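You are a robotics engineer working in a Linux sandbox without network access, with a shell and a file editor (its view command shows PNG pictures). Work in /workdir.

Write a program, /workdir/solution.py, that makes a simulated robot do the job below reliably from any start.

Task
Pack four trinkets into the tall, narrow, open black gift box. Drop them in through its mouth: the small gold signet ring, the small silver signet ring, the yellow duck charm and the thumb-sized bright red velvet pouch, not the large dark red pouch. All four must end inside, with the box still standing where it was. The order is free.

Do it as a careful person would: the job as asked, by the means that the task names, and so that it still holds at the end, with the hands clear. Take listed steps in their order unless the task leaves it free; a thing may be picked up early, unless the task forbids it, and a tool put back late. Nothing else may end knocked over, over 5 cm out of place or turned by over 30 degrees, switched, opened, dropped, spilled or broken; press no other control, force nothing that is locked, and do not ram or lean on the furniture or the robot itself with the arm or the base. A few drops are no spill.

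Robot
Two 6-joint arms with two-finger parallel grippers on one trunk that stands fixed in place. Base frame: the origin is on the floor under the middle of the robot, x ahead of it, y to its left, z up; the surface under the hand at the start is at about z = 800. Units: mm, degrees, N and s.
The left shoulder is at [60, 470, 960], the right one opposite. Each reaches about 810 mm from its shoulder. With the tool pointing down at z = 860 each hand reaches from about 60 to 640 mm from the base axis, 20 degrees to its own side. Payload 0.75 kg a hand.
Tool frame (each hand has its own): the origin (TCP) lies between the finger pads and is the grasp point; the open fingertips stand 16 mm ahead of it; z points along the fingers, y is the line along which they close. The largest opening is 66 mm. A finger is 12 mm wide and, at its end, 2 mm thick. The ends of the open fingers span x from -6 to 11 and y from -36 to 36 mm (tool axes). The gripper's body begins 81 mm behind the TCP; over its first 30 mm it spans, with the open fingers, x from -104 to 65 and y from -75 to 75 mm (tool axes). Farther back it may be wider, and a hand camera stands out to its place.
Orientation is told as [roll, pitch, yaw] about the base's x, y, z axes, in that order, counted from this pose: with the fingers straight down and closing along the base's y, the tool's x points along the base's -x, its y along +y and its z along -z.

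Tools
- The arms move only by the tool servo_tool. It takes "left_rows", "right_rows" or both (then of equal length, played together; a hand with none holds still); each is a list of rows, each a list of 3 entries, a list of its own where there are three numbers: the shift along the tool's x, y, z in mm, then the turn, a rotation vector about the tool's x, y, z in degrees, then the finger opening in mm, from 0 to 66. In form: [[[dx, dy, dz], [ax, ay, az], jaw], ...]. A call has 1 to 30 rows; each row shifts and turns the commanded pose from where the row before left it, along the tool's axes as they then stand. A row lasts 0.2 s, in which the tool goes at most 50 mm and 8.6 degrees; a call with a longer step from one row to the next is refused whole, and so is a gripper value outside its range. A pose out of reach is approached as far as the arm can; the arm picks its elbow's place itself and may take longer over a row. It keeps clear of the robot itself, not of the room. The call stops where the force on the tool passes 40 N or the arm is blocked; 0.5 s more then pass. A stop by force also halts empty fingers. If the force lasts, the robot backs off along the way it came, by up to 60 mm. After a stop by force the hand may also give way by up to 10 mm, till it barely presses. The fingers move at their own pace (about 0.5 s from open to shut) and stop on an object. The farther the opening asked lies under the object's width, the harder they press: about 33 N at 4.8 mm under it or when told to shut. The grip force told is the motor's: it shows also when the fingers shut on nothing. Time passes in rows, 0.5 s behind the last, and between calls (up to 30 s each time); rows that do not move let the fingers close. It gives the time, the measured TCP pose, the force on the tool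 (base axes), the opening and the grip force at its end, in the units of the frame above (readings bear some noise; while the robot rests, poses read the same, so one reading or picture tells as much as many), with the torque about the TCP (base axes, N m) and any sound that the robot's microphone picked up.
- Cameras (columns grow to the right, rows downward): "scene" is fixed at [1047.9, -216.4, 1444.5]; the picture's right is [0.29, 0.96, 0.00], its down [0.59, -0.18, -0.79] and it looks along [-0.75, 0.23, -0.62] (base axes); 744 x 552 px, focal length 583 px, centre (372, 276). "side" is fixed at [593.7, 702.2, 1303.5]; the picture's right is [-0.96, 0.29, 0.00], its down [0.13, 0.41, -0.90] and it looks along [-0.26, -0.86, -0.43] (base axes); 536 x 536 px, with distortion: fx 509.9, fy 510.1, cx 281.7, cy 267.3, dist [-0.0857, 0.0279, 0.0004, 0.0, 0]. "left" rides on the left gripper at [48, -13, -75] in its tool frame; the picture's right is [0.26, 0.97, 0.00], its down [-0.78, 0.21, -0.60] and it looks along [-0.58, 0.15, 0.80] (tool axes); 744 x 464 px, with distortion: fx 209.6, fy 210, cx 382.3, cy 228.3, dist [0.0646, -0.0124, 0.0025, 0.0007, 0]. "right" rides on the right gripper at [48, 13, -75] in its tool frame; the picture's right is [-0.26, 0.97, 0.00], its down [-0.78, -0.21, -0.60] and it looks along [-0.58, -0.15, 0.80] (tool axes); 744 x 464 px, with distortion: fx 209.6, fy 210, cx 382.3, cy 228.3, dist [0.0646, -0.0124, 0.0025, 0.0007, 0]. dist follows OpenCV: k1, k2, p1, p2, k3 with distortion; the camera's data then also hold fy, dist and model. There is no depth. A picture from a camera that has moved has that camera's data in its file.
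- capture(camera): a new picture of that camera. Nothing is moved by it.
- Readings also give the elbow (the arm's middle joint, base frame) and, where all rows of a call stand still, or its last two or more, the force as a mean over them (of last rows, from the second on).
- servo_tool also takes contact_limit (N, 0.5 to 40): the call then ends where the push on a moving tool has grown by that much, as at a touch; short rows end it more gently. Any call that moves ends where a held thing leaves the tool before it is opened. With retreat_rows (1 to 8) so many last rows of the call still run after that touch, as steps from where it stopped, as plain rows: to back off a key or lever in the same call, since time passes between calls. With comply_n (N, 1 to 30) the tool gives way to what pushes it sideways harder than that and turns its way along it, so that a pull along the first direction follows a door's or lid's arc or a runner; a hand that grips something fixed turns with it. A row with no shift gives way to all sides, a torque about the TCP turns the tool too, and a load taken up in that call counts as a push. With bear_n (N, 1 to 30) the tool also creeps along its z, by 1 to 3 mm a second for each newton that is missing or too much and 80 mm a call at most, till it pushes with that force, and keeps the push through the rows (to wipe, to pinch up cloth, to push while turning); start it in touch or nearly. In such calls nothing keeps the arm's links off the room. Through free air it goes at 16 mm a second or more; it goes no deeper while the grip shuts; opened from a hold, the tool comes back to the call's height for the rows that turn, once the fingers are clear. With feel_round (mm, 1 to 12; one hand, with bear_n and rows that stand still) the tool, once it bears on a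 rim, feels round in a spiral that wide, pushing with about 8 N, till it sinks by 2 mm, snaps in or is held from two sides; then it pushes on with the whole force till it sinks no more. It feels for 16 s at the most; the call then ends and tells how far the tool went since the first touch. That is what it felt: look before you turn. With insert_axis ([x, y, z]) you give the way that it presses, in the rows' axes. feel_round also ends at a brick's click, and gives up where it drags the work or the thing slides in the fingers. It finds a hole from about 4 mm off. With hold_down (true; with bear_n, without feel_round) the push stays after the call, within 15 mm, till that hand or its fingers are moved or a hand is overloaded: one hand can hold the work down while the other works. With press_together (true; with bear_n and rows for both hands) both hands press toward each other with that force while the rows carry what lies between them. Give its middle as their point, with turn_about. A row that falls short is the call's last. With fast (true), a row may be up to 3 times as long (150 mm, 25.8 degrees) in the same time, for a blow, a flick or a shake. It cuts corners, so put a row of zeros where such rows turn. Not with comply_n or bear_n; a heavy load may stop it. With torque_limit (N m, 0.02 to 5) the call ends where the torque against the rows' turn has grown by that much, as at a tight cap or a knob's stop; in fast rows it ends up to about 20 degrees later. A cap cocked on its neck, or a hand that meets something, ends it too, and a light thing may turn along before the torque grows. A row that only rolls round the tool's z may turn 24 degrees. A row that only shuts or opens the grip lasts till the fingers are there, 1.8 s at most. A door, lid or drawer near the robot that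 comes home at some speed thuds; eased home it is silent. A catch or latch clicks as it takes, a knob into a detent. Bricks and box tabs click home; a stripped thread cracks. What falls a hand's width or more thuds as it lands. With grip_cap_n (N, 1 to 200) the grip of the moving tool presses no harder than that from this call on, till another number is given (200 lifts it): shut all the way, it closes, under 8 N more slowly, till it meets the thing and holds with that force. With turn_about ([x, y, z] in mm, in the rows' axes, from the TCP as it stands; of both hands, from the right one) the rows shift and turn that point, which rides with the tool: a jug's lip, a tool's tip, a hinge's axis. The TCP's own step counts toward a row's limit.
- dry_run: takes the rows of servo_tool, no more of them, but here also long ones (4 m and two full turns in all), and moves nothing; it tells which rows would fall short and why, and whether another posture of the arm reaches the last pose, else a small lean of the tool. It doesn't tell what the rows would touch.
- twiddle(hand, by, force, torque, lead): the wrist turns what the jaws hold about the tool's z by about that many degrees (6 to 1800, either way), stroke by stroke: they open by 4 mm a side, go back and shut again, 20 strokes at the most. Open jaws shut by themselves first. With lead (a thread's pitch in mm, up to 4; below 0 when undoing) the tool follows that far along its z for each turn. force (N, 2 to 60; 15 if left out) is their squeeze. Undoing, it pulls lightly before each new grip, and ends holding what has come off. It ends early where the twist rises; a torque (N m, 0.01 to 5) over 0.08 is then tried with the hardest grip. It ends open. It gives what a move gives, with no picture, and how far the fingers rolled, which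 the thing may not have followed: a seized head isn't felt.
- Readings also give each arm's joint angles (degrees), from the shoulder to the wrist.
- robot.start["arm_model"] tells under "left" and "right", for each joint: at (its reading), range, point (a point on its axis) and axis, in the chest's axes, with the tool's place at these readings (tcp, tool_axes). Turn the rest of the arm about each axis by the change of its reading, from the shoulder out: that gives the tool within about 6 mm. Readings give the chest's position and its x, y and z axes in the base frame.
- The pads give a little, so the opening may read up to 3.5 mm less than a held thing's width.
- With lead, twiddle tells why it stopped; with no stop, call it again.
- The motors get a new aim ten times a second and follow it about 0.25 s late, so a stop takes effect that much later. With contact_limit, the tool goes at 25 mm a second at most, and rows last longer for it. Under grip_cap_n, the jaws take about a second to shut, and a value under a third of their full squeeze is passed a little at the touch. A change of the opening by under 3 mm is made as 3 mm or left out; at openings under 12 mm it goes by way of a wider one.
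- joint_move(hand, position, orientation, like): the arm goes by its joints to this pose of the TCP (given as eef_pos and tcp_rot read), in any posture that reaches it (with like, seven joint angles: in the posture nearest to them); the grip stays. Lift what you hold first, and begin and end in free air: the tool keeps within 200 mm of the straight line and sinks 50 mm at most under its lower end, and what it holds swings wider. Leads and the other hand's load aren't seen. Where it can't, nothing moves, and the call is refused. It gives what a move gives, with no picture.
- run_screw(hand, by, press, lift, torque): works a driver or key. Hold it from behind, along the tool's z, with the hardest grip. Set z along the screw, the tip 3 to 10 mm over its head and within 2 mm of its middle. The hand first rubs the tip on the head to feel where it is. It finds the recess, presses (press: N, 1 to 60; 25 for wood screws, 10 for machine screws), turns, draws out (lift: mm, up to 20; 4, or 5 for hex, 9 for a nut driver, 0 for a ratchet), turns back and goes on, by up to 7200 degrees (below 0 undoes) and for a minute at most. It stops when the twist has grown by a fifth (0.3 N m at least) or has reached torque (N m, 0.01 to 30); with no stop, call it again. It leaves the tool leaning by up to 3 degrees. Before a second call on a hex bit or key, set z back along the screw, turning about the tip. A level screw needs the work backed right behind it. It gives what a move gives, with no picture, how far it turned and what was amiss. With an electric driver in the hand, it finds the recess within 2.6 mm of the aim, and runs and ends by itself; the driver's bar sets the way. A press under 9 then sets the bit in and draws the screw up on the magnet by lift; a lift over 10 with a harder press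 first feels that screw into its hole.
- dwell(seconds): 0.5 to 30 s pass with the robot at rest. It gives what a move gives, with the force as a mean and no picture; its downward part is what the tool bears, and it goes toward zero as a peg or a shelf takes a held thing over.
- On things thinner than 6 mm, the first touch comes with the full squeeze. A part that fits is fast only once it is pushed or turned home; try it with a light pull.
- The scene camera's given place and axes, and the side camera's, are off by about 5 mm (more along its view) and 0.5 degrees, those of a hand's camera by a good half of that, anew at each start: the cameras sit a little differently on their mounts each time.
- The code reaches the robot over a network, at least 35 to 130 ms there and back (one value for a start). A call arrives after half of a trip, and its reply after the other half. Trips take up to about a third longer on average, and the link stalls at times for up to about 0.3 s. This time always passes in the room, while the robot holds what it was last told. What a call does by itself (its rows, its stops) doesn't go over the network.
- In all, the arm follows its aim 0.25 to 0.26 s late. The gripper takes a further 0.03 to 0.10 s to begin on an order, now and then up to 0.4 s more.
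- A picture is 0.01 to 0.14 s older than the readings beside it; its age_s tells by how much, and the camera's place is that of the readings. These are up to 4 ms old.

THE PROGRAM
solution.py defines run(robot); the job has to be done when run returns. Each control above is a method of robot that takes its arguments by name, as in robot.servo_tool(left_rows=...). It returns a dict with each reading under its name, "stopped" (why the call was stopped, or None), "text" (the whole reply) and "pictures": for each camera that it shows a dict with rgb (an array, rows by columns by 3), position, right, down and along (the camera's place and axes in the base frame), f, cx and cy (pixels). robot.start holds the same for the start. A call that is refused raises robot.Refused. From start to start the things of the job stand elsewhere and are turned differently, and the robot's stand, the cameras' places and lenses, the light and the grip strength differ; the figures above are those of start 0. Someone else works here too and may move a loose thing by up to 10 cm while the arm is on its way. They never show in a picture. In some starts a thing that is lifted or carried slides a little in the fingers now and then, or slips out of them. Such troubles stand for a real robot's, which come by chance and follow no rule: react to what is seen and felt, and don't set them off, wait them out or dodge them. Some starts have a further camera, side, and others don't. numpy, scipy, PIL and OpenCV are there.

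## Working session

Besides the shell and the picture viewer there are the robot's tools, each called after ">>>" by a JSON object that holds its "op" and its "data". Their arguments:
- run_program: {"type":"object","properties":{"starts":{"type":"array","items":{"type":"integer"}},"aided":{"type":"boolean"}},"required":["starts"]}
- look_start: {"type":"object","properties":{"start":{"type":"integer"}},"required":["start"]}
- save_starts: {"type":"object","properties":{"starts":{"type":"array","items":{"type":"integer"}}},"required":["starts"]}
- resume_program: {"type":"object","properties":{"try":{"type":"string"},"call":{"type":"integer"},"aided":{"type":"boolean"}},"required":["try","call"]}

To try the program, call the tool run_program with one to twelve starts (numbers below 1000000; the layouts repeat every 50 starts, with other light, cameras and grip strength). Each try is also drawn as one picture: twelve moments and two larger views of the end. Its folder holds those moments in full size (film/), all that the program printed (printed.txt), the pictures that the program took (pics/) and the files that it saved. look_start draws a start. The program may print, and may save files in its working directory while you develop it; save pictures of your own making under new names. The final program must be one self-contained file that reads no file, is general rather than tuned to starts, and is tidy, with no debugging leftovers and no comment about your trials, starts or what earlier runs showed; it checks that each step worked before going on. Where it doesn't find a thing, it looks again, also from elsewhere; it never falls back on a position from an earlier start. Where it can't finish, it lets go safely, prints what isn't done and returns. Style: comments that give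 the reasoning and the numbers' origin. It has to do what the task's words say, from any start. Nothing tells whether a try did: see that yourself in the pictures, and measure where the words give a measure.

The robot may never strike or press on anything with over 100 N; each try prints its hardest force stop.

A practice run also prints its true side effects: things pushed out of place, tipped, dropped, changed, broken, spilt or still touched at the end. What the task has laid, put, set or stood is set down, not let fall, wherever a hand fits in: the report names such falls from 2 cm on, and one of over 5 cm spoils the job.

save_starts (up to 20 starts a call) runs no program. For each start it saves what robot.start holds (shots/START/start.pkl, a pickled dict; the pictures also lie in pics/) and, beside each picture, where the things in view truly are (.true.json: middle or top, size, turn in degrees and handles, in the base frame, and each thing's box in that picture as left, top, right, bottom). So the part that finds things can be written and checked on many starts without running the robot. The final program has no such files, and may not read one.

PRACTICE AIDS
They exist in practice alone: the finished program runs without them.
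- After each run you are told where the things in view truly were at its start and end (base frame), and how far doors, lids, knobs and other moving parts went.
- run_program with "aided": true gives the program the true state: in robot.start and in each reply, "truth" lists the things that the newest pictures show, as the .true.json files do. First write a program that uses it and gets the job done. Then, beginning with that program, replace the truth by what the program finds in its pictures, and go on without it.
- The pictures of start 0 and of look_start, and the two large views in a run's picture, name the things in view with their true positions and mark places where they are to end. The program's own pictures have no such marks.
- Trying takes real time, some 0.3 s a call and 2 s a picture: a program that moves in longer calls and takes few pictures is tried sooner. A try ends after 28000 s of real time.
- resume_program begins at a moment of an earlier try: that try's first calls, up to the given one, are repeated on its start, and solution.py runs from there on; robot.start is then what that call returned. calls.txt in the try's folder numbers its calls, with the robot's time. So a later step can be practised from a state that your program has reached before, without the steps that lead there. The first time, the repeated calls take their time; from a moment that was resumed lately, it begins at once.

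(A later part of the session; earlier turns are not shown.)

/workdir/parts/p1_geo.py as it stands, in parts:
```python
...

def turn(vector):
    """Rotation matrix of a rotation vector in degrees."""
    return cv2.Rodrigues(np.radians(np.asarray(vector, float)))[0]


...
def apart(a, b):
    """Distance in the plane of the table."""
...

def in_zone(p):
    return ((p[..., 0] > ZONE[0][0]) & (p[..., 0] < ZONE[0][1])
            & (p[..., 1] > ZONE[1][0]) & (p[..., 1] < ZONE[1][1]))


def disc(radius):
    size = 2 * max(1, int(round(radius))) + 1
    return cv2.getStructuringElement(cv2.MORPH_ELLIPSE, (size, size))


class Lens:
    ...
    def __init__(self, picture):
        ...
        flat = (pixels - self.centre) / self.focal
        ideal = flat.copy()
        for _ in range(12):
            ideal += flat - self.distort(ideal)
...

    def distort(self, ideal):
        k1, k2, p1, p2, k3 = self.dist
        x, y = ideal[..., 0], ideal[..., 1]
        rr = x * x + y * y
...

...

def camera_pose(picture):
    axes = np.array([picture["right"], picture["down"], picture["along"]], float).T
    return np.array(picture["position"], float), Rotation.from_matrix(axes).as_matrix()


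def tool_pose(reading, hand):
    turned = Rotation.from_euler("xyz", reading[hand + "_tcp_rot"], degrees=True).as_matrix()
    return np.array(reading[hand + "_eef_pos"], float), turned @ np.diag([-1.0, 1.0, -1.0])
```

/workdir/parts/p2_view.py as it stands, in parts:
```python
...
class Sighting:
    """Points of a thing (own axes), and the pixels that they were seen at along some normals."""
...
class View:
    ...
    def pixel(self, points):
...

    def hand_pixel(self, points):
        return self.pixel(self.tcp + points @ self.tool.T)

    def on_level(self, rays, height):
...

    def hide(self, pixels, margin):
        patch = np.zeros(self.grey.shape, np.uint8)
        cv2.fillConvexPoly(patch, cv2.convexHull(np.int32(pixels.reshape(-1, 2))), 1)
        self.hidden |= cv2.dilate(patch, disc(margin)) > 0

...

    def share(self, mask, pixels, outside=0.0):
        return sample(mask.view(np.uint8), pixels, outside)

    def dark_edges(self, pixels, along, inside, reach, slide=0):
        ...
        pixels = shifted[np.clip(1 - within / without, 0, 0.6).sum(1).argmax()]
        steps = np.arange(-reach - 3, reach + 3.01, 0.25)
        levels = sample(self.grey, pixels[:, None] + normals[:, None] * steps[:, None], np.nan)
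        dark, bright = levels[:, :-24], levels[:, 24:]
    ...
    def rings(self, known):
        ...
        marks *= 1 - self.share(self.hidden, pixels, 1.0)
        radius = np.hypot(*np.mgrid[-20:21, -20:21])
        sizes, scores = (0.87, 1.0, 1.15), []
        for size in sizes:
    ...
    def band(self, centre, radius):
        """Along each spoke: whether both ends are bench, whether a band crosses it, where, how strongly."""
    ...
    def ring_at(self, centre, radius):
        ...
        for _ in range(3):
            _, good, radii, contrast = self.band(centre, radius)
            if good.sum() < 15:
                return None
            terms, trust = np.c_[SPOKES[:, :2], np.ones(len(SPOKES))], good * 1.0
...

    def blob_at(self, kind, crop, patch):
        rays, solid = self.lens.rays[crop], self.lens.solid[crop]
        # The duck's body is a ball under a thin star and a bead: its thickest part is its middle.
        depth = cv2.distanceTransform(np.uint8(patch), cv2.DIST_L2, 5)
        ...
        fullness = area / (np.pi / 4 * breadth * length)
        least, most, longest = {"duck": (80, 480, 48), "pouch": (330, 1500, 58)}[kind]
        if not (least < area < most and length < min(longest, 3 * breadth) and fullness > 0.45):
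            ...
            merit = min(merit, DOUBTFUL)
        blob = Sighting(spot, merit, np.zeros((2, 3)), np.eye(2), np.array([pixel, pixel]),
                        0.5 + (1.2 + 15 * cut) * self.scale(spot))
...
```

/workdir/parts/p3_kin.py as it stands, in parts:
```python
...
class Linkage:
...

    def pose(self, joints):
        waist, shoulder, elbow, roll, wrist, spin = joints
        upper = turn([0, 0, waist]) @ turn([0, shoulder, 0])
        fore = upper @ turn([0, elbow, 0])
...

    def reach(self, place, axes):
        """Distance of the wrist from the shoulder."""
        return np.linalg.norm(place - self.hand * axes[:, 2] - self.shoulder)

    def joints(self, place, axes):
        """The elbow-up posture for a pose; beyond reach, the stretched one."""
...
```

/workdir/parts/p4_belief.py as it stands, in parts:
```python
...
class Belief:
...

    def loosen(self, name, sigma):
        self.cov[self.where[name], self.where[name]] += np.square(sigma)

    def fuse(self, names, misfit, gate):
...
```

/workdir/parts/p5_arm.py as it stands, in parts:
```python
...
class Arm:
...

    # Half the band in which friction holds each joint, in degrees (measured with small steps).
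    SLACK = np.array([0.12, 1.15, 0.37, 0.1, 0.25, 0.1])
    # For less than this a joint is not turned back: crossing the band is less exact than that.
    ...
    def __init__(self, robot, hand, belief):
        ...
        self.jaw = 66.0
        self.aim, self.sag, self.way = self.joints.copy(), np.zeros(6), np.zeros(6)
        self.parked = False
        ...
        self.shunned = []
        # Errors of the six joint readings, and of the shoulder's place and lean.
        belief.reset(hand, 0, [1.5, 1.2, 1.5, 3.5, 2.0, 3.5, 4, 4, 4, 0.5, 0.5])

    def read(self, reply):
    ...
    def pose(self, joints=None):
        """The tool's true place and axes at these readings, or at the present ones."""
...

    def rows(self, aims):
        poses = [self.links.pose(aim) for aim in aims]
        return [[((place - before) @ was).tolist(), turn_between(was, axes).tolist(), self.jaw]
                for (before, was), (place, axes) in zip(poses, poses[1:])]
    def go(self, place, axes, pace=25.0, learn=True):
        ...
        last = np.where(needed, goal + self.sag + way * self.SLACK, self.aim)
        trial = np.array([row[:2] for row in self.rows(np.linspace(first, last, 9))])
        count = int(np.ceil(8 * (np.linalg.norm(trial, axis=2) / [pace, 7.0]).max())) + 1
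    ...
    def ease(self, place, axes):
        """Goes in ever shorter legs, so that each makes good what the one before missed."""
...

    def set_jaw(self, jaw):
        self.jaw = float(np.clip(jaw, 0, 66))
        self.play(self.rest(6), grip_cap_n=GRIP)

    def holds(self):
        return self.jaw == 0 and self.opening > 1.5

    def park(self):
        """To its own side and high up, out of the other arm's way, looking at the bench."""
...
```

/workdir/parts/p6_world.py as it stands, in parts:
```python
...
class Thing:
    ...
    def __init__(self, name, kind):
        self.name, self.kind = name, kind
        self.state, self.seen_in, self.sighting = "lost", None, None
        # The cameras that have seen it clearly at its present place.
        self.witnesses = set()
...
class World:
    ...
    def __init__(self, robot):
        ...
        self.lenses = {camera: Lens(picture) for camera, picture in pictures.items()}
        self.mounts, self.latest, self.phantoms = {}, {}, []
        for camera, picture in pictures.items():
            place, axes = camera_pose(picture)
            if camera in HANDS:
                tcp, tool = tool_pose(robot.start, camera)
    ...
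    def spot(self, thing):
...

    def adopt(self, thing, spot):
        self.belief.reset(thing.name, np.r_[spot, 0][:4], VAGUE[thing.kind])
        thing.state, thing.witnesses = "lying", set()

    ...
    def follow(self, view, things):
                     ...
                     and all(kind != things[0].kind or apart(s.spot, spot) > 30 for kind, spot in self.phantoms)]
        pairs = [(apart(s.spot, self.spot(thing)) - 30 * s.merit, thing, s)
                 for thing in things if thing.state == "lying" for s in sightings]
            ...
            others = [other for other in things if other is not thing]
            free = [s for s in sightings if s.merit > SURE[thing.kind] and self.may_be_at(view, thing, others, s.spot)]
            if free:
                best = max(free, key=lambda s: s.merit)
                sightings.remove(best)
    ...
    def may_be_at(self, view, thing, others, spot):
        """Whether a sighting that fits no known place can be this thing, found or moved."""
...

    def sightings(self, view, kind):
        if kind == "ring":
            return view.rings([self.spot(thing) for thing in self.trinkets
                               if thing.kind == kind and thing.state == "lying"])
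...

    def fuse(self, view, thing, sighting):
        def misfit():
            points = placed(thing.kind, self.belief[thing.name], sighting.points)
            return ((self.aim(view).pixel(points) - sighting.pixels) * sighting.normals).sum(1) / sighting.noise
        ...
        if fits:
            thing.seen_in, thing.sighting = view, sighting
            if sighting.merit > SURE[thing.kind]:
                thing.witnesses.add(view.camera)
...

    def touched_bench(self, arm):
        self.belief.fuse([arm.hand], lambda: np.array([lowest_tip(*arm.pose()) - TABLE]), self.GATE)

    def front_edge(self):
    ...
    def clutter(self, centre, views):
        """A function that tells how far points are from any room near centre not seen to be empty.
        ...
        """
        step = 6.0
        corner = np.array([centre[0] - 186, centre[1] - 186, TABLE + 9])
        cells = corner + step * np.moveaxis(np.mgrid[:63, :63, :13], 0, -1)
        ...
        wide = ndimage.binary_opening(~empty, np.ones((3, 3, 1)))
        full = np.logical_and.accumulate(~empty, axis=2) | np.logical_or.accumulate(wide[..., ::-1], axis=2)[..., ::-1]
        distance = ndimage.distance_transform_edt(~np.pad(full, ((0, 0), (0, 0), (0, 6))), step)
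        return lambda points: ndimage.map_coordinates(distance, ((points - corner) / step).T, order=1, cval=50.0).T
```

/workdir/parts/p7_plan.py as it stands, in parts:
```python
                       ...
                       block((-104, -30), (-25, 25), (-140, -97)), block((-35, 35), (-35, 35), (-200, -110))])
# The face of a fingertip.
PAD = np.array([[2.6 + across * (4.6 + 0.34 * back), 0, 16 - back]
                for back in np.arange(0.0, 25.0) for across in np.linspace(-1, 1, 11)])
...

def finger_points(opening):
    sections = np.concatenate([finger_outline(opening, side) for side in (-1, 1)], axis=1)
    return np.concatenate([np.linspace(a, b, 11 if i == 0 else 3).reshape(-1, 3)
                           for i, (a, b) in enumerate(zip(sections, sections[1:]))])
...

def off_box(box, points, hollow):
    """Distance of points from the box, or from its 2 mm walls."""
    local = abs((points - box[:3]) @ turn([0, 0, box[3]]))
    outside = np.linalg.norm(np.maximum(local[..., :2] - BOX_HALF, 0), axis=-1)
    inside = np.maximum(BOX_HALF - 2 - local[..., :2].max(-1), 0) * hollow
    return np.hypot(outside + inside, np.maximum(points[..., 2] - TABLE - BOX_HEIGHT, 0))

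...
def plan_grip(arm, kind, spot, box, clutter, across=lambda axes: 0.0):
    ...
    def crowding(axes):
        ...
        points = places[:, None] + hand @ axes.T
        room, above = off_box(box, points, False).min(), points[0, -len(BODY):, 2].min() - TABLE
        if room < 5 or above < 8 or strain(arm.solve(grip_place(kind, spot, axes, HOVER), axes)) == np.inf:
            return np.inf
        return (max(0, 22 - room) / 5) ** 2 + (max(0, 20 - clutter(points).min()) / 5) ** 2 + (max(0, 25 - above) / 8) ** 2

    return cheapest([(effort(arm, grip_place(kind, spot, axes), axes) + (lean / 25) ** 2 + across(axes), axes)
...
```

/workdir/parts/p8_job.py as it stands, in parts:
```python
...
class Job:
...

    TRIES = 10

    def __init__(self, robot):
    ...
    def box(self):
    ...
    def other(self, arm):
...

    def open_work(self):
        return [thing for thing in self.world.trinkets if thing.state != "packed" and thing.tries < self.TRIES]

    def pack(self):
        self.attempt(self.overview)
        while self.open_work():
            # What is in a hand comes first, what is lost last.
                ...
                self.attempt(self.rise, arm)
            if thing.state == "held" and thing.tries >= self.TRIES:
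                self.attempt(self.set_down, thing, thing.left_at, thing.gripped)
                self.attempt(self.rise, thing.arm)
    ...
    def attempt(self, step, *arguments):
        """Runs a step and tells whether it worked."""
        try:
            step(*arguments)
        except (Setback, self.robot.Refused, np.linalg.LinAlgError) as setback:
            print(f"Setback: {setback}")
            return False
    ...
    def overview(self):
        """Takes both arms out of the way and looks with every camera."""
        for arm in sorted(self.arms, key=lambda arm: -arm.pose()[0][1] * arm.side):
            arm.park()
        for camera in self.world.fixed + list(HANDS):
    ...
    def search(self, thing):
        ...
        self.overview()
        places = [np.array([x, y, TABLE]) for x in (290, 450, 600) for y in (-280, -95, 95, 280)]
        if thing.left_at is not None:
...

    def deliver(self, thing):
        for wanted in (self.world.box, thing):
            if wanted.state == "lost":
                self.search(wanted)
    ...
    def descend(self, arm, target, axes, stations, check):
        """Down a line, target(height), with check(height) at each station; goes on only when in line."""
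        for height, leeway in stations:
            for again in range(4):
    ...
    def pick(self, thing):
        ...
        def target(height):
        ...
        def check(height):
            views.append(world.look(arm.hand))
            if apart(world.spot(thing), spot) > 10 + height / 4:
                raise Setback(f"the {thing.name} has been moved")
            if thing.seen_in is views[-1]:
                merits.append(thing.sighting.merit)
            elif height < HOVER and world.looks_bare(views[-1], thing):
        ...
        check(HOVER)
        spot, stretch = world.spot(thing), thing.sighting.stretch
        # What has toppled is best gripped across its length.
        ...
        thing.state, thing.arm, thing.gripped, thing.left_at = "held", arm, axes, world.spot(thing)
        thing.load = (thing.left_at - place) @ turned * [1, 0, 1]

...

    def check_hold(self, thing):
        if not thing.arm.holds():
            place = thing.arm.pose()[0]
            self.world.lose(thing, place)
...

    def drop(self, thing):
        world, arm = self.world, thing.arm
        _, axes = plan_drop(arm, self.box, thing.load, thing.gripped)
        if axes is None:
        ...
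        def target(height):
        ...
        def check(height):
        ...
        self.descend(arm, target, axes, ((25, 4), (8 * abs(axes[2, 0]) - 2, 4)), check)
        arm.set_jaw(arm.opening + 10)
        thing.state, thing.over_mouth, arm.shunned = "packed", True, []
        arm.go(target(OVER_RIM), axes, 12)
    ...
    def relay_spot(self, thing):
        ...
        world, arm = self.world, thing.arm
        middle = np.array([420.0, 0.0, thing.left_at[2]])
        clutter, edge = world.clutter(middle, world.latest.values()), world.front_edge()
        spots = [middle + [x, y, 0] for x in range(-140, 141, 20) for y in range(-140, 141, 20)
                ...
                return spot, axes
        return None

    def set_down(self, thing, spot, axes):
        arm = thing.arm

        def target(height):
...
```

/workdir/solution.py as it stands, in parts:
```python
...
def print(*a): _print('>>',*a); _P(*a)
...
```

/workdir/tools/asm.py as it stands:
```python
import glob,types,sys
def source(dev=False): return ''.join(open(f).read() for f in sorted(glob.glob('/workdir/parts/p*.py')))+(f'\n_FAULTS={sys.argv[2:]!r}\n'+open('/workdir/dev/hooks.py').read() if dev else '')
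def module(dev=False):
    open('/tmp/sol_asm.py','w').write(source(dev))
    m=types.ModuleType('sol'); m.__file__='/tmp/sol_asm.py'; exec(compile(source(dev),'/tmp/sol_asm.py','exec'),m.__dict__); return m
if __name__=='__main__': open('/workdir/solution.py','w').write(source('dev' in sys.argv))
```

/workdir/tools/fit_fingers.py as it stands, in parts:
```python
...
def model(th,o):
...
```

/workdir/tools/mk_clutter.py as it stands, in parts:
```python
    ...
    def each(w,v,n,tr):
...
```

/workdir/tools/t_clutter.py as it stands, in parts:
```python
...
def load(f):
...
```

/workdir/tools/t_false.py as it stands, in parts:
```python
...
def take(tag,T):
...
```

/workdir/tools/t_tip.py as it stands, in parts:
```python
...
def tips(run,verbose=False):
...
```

```bash
cd /workdir; cp -r parts parts_bak1; python3 - <<'E'
import sys; sys.path.insert(0,'tools'); from ed import sub
s=open('parts/p1_geo.py').read()
body=s[s.index('def turn(vector)'):]
head='''"""Packs two signet rings, a duck charm and a small red pouch into a tall, narrow gift box.

The arms' readings are off by some degrees and the cameras' by some millimetres, which is more
than a ring allows. So every picture feeds one Kalman filter over the errors of arms and cameras
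and the places of the things, and a hand goes down in stages, with a look from its own camera
at each. A trinket that has been moved, missed or dropped is looked for and tried again.

Units are mm, degrees and N, in the robot's base frame unless other axes are named.
"""
import itertools

import cv2
import numpy as np
from scipy import ndimage
from scipy.optimize import least_squares
from scipy.spatial.transform import Rotation

HANDS = ("left", "right")
UP = np.array([0.0, 0.0, 1.0])
SPOKES = np.array([[np.cos(a), np.sin(a), 0] for a in np.radians(np.arange(0, 360, 15))])
# The bench's height, and the part of it in x and y that lies between the arms and within their reach.
TABLE = 800.0
ZONE = ((150.0, 790.0), (-410.0, 410.0))

# Sizes: box 60 x 60 x 75, ring 22 across, duck 19 x 16 x 34, small pouch 27 x 23 x 37.
BOX_HALF, BOX_HEIGHT = 30.0, 75.0
BOX_SIZE = np.array([BOX_HALF, BOX_HALF, BOX_HEIGHT / 2])
# The box's corners and the middles of its edges, in units of BOX_SIZE from its centre.
BOX_FRAME = np.array([p for p in itertools.product((-1, 0, 1), repeat=3) if np.abs(p).sum() > 1])
# To the middle line of the band.
RING_RADIUS = 9.4
# Height over the bench of the point that stands for a thing: band, duck's body, pouch's middle, box's foot.
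MIDDLE = {"ring": 3.0, "duck": 8.0, "pouch": 18.0, "box": 0.0}
# Standard deviations of a newly found thing's x, y, z and fourth number (see placed).
VAGUE = {"ring": [60, 60, 0.5, 3], "duck": [60, 60, 1.5, 1], "pouch": [60, 60, 3, 1], "box": [60, 60, 0.3, 20]}

# A sighting's merit is about the share of the thing's shape that the picture bears out. From SURE on it
# finds a thing; rings and the box need more, as the bench holds other round and black things.
SURE = {"ring": 0.6, "duck": 0.5, "pouch": 0.5, "box": 0.68}
# The most that a patch cut by a finger gets: enough to follow a known thing, not to find one.
DOUBTFUL = 0.3

# Heights over the bench, in a grip, of the fingertips and of the thing's widest girth.
TIP_LIFT = {"ring": 0.0, "duck": 1.0, "pouch": 8.0}
GIRTH = {"ring": 2.0, "duck": 8.0, "pouch": 16.0}
# The opening on the way down leaves about 10 mm at each side of the thing.
JAW = {"ring": 42.0, "duck": 42.0, "pouch": 50.0}
# Under half the full squeeze, and ample for a few grams.
GRIP = 15.0
# The fingertips travel at twice the height of the box and the jars, since a long move can sag by 25 mm.
HOVER, OVER_RIM = 150.0, 65.0
# A pose costs about 1 for each mild drawback; passing a thing to the other arm is worth many of those.
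RELAY_COST = 12.0


# ---------------------------------------------------------------- geometry

'''
open('parts/p1_geo.py','w').write(head+body)
sub('parts/p1_geo.py',
("def in_zone(p):\n","def in_zone(p):\n    \"\"\"Whether points lie over the part of the bench that is searched.\"\"\"\n"),
("def disc(radius):\n","def disc(radius):\n    \"\"\"A round brush for morphology, radius in pixels.\"\"\"\n"),
("        ideal = flat.copy()\n","        # The distortion is mild, so a fixed-point iteration undoes it.\n        ideal = flat.copy()\n"),
("    def distort(self, ideal):\n","    def distort(self, ideal):\n        \"\"\"OpenCV's lens model.\"\"\"\n"),
("def camera_pose(picture):\n","def camera_pose(picture):\n    \"\"\"Place and axes as told, the rounded axes made orthonormal.\"\"\"\n"),
("def tool_pose(reading, hand):\n","def tool_pose(reading, hand):\n    \"\"\"Place and axes as read; the angles count from the pose with the fingers straight down.\"\"\"\n"))

sub('parts/p2_view.py',
("    def hand_pixel(self, points):\n","    def hand_pixel(self, points):\n        \"\"\"Pixels of points in the axes of the tool that carries this camera.\"\"\"\n"),
("    def hide(self, pixels, margin):\n","    def hide(self, pixels, margin):\n        \"\"\"Marks the convex hull of these pixels as covered by the hand.\"\"\"\n"),
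("    def share(self, mask, pixels, outside=0.0):\n","    def share(self, mask, pixels, outside=0.0):\n        \"\"\"How much of each pixel, from 0 to 1, belongs to a mask.\"\"\"\n"),
("        steps = np.arange(-reach - 3, reach + 3.01, 0.25)\n","        # An edge is the steepest rise over 2 pixels, if 3 pixels inside it is about half as bright as outside.\n        steps = np.arange(-reach - 3, reach + 3.01, 0.25)\n"),
("        radius = np.hypot(*np.mgrid[-20:21, -20:21])\n","        # A 3 mm band against its surroundings, in three sizes, as the camera's height is in doubt.\n        radius = np.hypot(*np.mgrid[-20:21, -20:21])\n"),
("            _, good, radii, contrast = self.band(centre, radius)\n","            _, good, radii, contrast = self.band(centre, radius)\n            # Of the 24 spokes, the signet, highlights and shadows may spoil a third.\n"),
("    def blob_at(self, kind, crop, patch):\n","    def blob_at(self, kind, crop, patch):\n        \"\"\"Measures a patch in mm at the distance where it would lie on the bench; a Sighting or None.\"\"\"\n"),
("        least, most, longest = {","        # From end on to side on, with a third to spare; the large dark pouch is far beyond that.\n        least, most, longest = {"),
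("            return None\n        pixel = self.lens.pixel(ray)\n","            return None\n        pixel = self.lens.pixel(ray)\n"),
("        blob = Sighting(spot, merit, np.zeros((2, 3))","        # A patch that is partly covered has its middle shifted, so it counts for less.\n        blob = Sighting(spot, merit, np.zeros((2, 3))"))

sub('parts/p3_kin.py',
("    def pose(self, joints):\n","    def pose(self, joints):\n        \"\"\"The tool's place and axes.\"\"\"\n"),
('''    def reach(self, place, axes):
        """Distance of the wrist from the shoulder."""
        return np.linalg.norm(place - self.hand * axes[:, 2] - self.shoulder)

''',''))
sub('parts/p4_belief.py',
("    def loosen(self, name, sigma):\n","    def loosen(self, name, sigma):\n        \"\"\"Lets a group drift by so much.\"\"\"\n"))
sub('parts/p5_arm.py',
("    # Half the band in which friction holds each joint, in degrees (measured with small steps).\n","    # Half the band in which friction holds each joint, in degrees: half its lost motion on turning back.\n"),
("        self.aim, self.sag, self.way =","        # Per joint: the angle last commanded, how far its load holds it off that, and its last direction.\n        self.aim, self.sag, self.way ="),
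("        # Errors of the six joint readings, and of the shoulder's place and lean.\n","        # Errors of the six joint readings (2 to 6 degrees at the tool), and of the shoulder's place and lean.\n"),
("    def rows(self, aims):\n","    def rows(self, aims):\n        \"\"\"servo_tool's rows from each set of joint angles to the next.\"\"\"\n"),
("        trial = np.array([row[:2]","        # A row may turn by 8.6 degrees and a call have 30 rows; two of them let the arm settle.\n        trial = np.array([row[:2]"),
("    def set_jaw(self, jaw):\n","    def set_jaw(self, jaw):\n        \"\"\"Six still rows give the fingers the second that they take under a grip cap.\"\"\"\n"),
("""    def holds(self):
        return self.jaw == 0 and self.opening > 1.5
""","""    def holds(self):
        \"\"\"Fingers shut on nothing read under 1 mm.\"\"\"
        return self.jaw == 0 and self.opening > 2
"""))
sub('parts/p6_world.py',
("        self.state, self.seen_in, self.sighting = \"lost\", None, None\n","        self.state, self.seen_in = \"lost\", None\n        # Of its last sighting.\n        self.merit, self.stretch = 0.0, np.zeros(3)\n"),
("            thing.seen_in, thing.sighting = view, sighting\n","            thing.seen_in, thing.merit, thing.stretch = view, sighting.merit, sighting.stretch\n"),
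("        for camera, picture in pictures.items():\n            place, axes = camera_pose(picture)\n","        # A fixed camera is off by about 5 mm, more along its view, and 0.5 degrees; a hand's by half that.\n        for camera, picture in pictures.items():\n            place, axes = camera_pose(picture)\n"),
("        self.mounts, self.latest, self.phantoms = {}, {}, []\n","        # Per camera its pose as told and its newest view; and places that proved to hold a look-alike.\n        self.mounts, self.latest, self.phantoms = {}, {}, []\n"),
("    def adopt(self, thing, spot):\n","    def adopt(self, thing, spot):\n        \"\"\"Takes a thing to lie about there, whatever was known of it before.\"\"\"\n"),
("""        pairs = [(apart(s.spot""","""        # First the known places, the nearest and clearest pairs ahead; what is left may be a find.
        pairs = [(apart(s.spot"""),
("""            free = [s for s in sightings if s.merit > SURE[thing.kind] and self.may_be_at(view, thing, others, s.spot)]
""","""            free = [s for s in sightings
                    if s.merit > SURE[thing.kind] and self.may_be_at(view, thing, others, s.spot)]
"""),
("    def sightings(self, view, kind):\n","    def sightings(self, view, kind):\n        \"\"\"All of a kind in a view. The box is sought widely only where it doesn't fit its known place.\"\"\"\n"),
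("    def fuse(self, view, thing, sighting):\n","    def fuse(self, view, thing, sighting):\n        \"\"\"Corrects thing, camera and arm by a sighting, if it fits; tells whether it did.\"\"\"\n"),
("    def touched_bench(self, arm):\n","    def touched_bench(self, arm):\n        \"\"\"Fingertips on the bench give the hand's height to about 1 mm.\"\"\"\n"),
("""        step = 6.0
        corner""","""        # 6 mm cells, as far out as the hand's body and as high as the box and the jars.
        step = 6.0
        corner"""),
("""        full = np.logical_and.accumulate(~empty, axis=2) | np.logical_or.accumulate(wide[..., ::-1], axis=2)[..., ::-1]
""","""        full = np.logical_and.accumulate(~empty, axis=2)
        full |= np.logical_or.accumulate(wide[..., ::-1], axis=2)[..., ::-1]
"""),
("""        return lambda points: ndimage.map_coordinates(distance, ((points - corner) / step).T, order=1, cval=50.0).T
""","""        return lambda points: ndimage.map_coordinates(distance, (points - corner).T / step, order=1, cval=50).T
"""))
sub('parts/p7_plan.py',
("# The face of a fingertip.\n","# The face of a fingertip: 9 mm wide at its end, 16 mm ahead of the TCP.\n"),
("def finger_points(opening):\n","def finger_points(opening):\n    \"\"\"Points along the edges of both fingers, closest near the tips.\"\"\"\n"),
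("""        return (max(0, 22 - room) / 5) ** 2 + (max(0, 20 - clutter(points).min()) / 5) ** 2 + (max(0, 25 - above) / 8) ** 2
""","""        # The hand is placed to about 5 mm, so each 5 mm that a 20 mm gap lacks weighs more than the last.
        return ((max(0, 22 - room) / 5) ** 2 + (max(0, 20 - clutter(points).min()) / 5) ** 2
                + (max(0, 25 - above) / 8) ** 2)
"""),
('''def off_box(box, points, hollow):
    """Distance of points from the box, or from its 2 mm walls."""''','''def off_box(box, points):
    """Distance of points from the box."""'''),
("""    inside = np.maximum(BOX_HALF - 2 - local[..., :2].max(-1), 0) * hollow
    return np.hypot(outside + inside,""","""    return np.hypot(outside,"""),
("off_box(box, points, False)","off_box(box, points)"))
sub('parts/p8_job.py',
("    TRIES = 10\n","    # Per trinket: far more than a move, a slip and a hand-over together take.\n    TRIES = 10\n"),
("""    def open_work(self):
        return [thing for thing in self.world.trinkets if thing.state != "packed" and thing.tries < self.TRIES]
""","""    def open_work(self):
        \"\"\"The trinkets still worth a try; none once the search for the box has been given up.\"\"\"
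        return [thing for thing in self.world.trinkets
                if thing.state != "packed" and max(thing.tries, self.world.box.tries) < self.TRIES]
"""),
("    def pack(self):\n","    def pack(self):\n        \"\"\"The whole job. Every round ends with both hands at a safe height.\"\"\"\n"),
("""            if thing.state == "held" and thing.tries >= self.TRIES:
""","""            if thing.state == "held" and thing not in self.open_work():
                # What can't be packed goes back to where it was picked up.
"""),
("        except (Setback, self.robot.Refused, np.linalg.LinAlgError) as setback:\n","        except (Setback, self.robot.Refused, ValueError) as setback:\n"),
("        \"\"\"Runs a step and tells whether it worked.\"\"\"\n","        \"\"\"Runs a step and tells whether it worked. A ValueError is a fit that broke down on a picture.\"\"\"\n"),
("        for arm in sorted(self.arms, key=lambda arm: -arm.pose()[0][1] * arm.side):\n","        # The arm that is farther to its own side goes first, to make room for the other.\n        for arm in sorted(self.arms, key=lambda arm: -arm.pose()[0][1] * arm.side):\n"),
("        places = [np.array([x, y, TABLE]) for x in (290, 450, 600)","        # A hand camera makes out a ring up to about 150 mm from the place it looks at, so these overlap.\n        places = [np.array([x, y, TABLE]) for x in (290, 450, 600)"),
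("    def deliver(self, thing):\n","    def deliver(self, thing):\n        \"\"\"Takes a thing from its present state as far toward the box as one arm can.\"\"\"\n"),
("        \"\"\"Down a line, target(height), with check(height) at each station; goes on only when in line.\"\"\"\n",
 "        \"\"\"Down a line, target(height), with check(height) at each station (height, leeway).\n\n        It goes on from a station only with the hand within leeway mm of the line.\n        \"\"\"\n"),
("merits.append(thing.sighting.merit)","merits.append(thing.merit)"),
("            if apart(world.spot(thing), spot) > 10 + height / 4:\n","            # The nearer the camera, the less a better view can shift the place.\n            if apart(world.spot(thing), spot) > 10 + height / 4:\n"),
("world.spot(thing), thing.sighting.stretch","world.spot(thing), thing.stretch"),
("        thing.load = (thing.left_at - place)","        # Shutting has pushed it to the middle between the fingers.\n        thing.load = (thing.left_at - place)"),
("    def check_hold(self, thing):\n","    def check_hold(self, thing):\n        \"\"\"A thing that slips out over the box or its edge may well have fallen in.\"\"\"\n"),
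("    def drop(self, thing):\n","    def drop(self, thing):\n        \"\"\"Lowers the load into the box's mouth, lets go and rises again.\"\"\"\n"),
("        arm.set_jaw(arm.opening + 10)\n","        # 5 mm a side frees the load and keeps the fingers off the rim of the 56 mm mouth.\n        arm.set_jaw(arm.opening + 10)\n"),
("        middle = np.array([420.0, 0.0, thing.left_at[2]])\n","        # Midway between the shoulders and about 600 mm from each, both hands reach with ease.\n        middle = np.array([420.0, 0.0, thing.left_at[2]])\n"),
("    def set_down(self, thing, spot, axes):\n","    def set_down(self, thing, spot, axes):\n        \"\"\"Lowers the load to the bench before the fingers open.\"\"\"\n"))
E
python3 tools/asm.py; awk 'length>118{print FILENAME": "FNR": "length}' solution.py; grep -n "\.reach(\|\.sighting\b" solution.py; wc solution.py; python3 tools/t_start.py 3 17 29; cat > tools/unused.py <<'E'
import ast,re
s=open('/workdir/solution.py').read(); t=ast.parse(s)
names=[n.name for n in ast.walk(t) if isinstance(n,(ast.FunctionDef,ast.ClassDef))]+[n.id for n in ast.walk(t) if isinstance(n,ast.Name) and isinstance(n.ctx,ast.Store)]+[n.attr for n in ast.walk(t) if isinstance(n,ast.Attribute) and isinstance(n.ctx,ast.Store)]
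print([n for n in set(names) if len(re.findall(r'\b'+n+r'\b',s))<2])
for f in ast.walk(t):
    if isinstance(f,ast.FunctionDef):
        st={n.id for n in ast.walk(f) if isinstance(n,ast.Name) and isinstance(n.ctx,ast.Store)}|{a.arg for a in f.args.args}; ld={n.id for n in ast.walk(f) if isinstance(n,ast.Name) and isinstance(n.ctx,ast.Load)}
        if st-ld-{'_'}: print(f.name,st-ld-{'_'})
E
python3 tools/unused.py
```

```text
 1319  8600 67344 solution.py
3 2.2s  box 3(ri) first 3(le) secon 2(ri) duck 2(le) pouch 2(ri) [ 0.2 -0.3 -0.1 -1.6 -0.2 -1.4] [ 0.5 -0.2 -0.  -0.1  0.5 -1.7]
17 2.1s  box 2(le) first 2(ri) secon 3(si) duck 1(le) pouch 1(ri) [-0.4 -0.3 -0.2  1.   0.2  0.6] [ 0.2 -0.3 -0.7  0.3 -1.1 -0. ]
29 2.1s  box 0(ri) first 2(si) secon 1(ri) duck 1(le) pouch 1(ri) [ 0.2 -0.4  0.2 -5.6  1.  -2.4] [ 0.2 -0.1  0.  -0.7  0.5 -0.8]
['__getitem__']
share {'self'}
lose {'self'}
rise {'self'}
descend {'self'}
```

```bash
cd /workdir; grep -ho '"name": "[^"]*pouch[^"]*"[^}]*"size": \[[^]]*\]' shots/*/pics/*.true.json | sed 's/"centre.*"size"/size/' | sort | uniq -c | head -5; python3 - <<'E'
import json,glob
s={}
for f in glob.glob('/workdir/shots/*/pics/*.true.json'):
    for t in json.load(open(f))['things']:
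        if 'pouch' in t['name']: s[t['name']]=(t['size'],t['centre'])
print(s)
E
sed -i 's/# From end on to side on, with a third to spare; the large dark pouch is far beyond that./# Area from end on to side on, and length, with room to spare; the large dark pouch exceeds them./' parts/p2_view.py; python3 tools/asm.py dev; python3 -c "import solution"
```

```text
    160 "name": "velvet bead pouch", size: [27.0, 23.0, 37.0]
{'velvet bead pouch': ([27.0, 23.0, 37.0], [519.0, -17.0, 818.0])}
```

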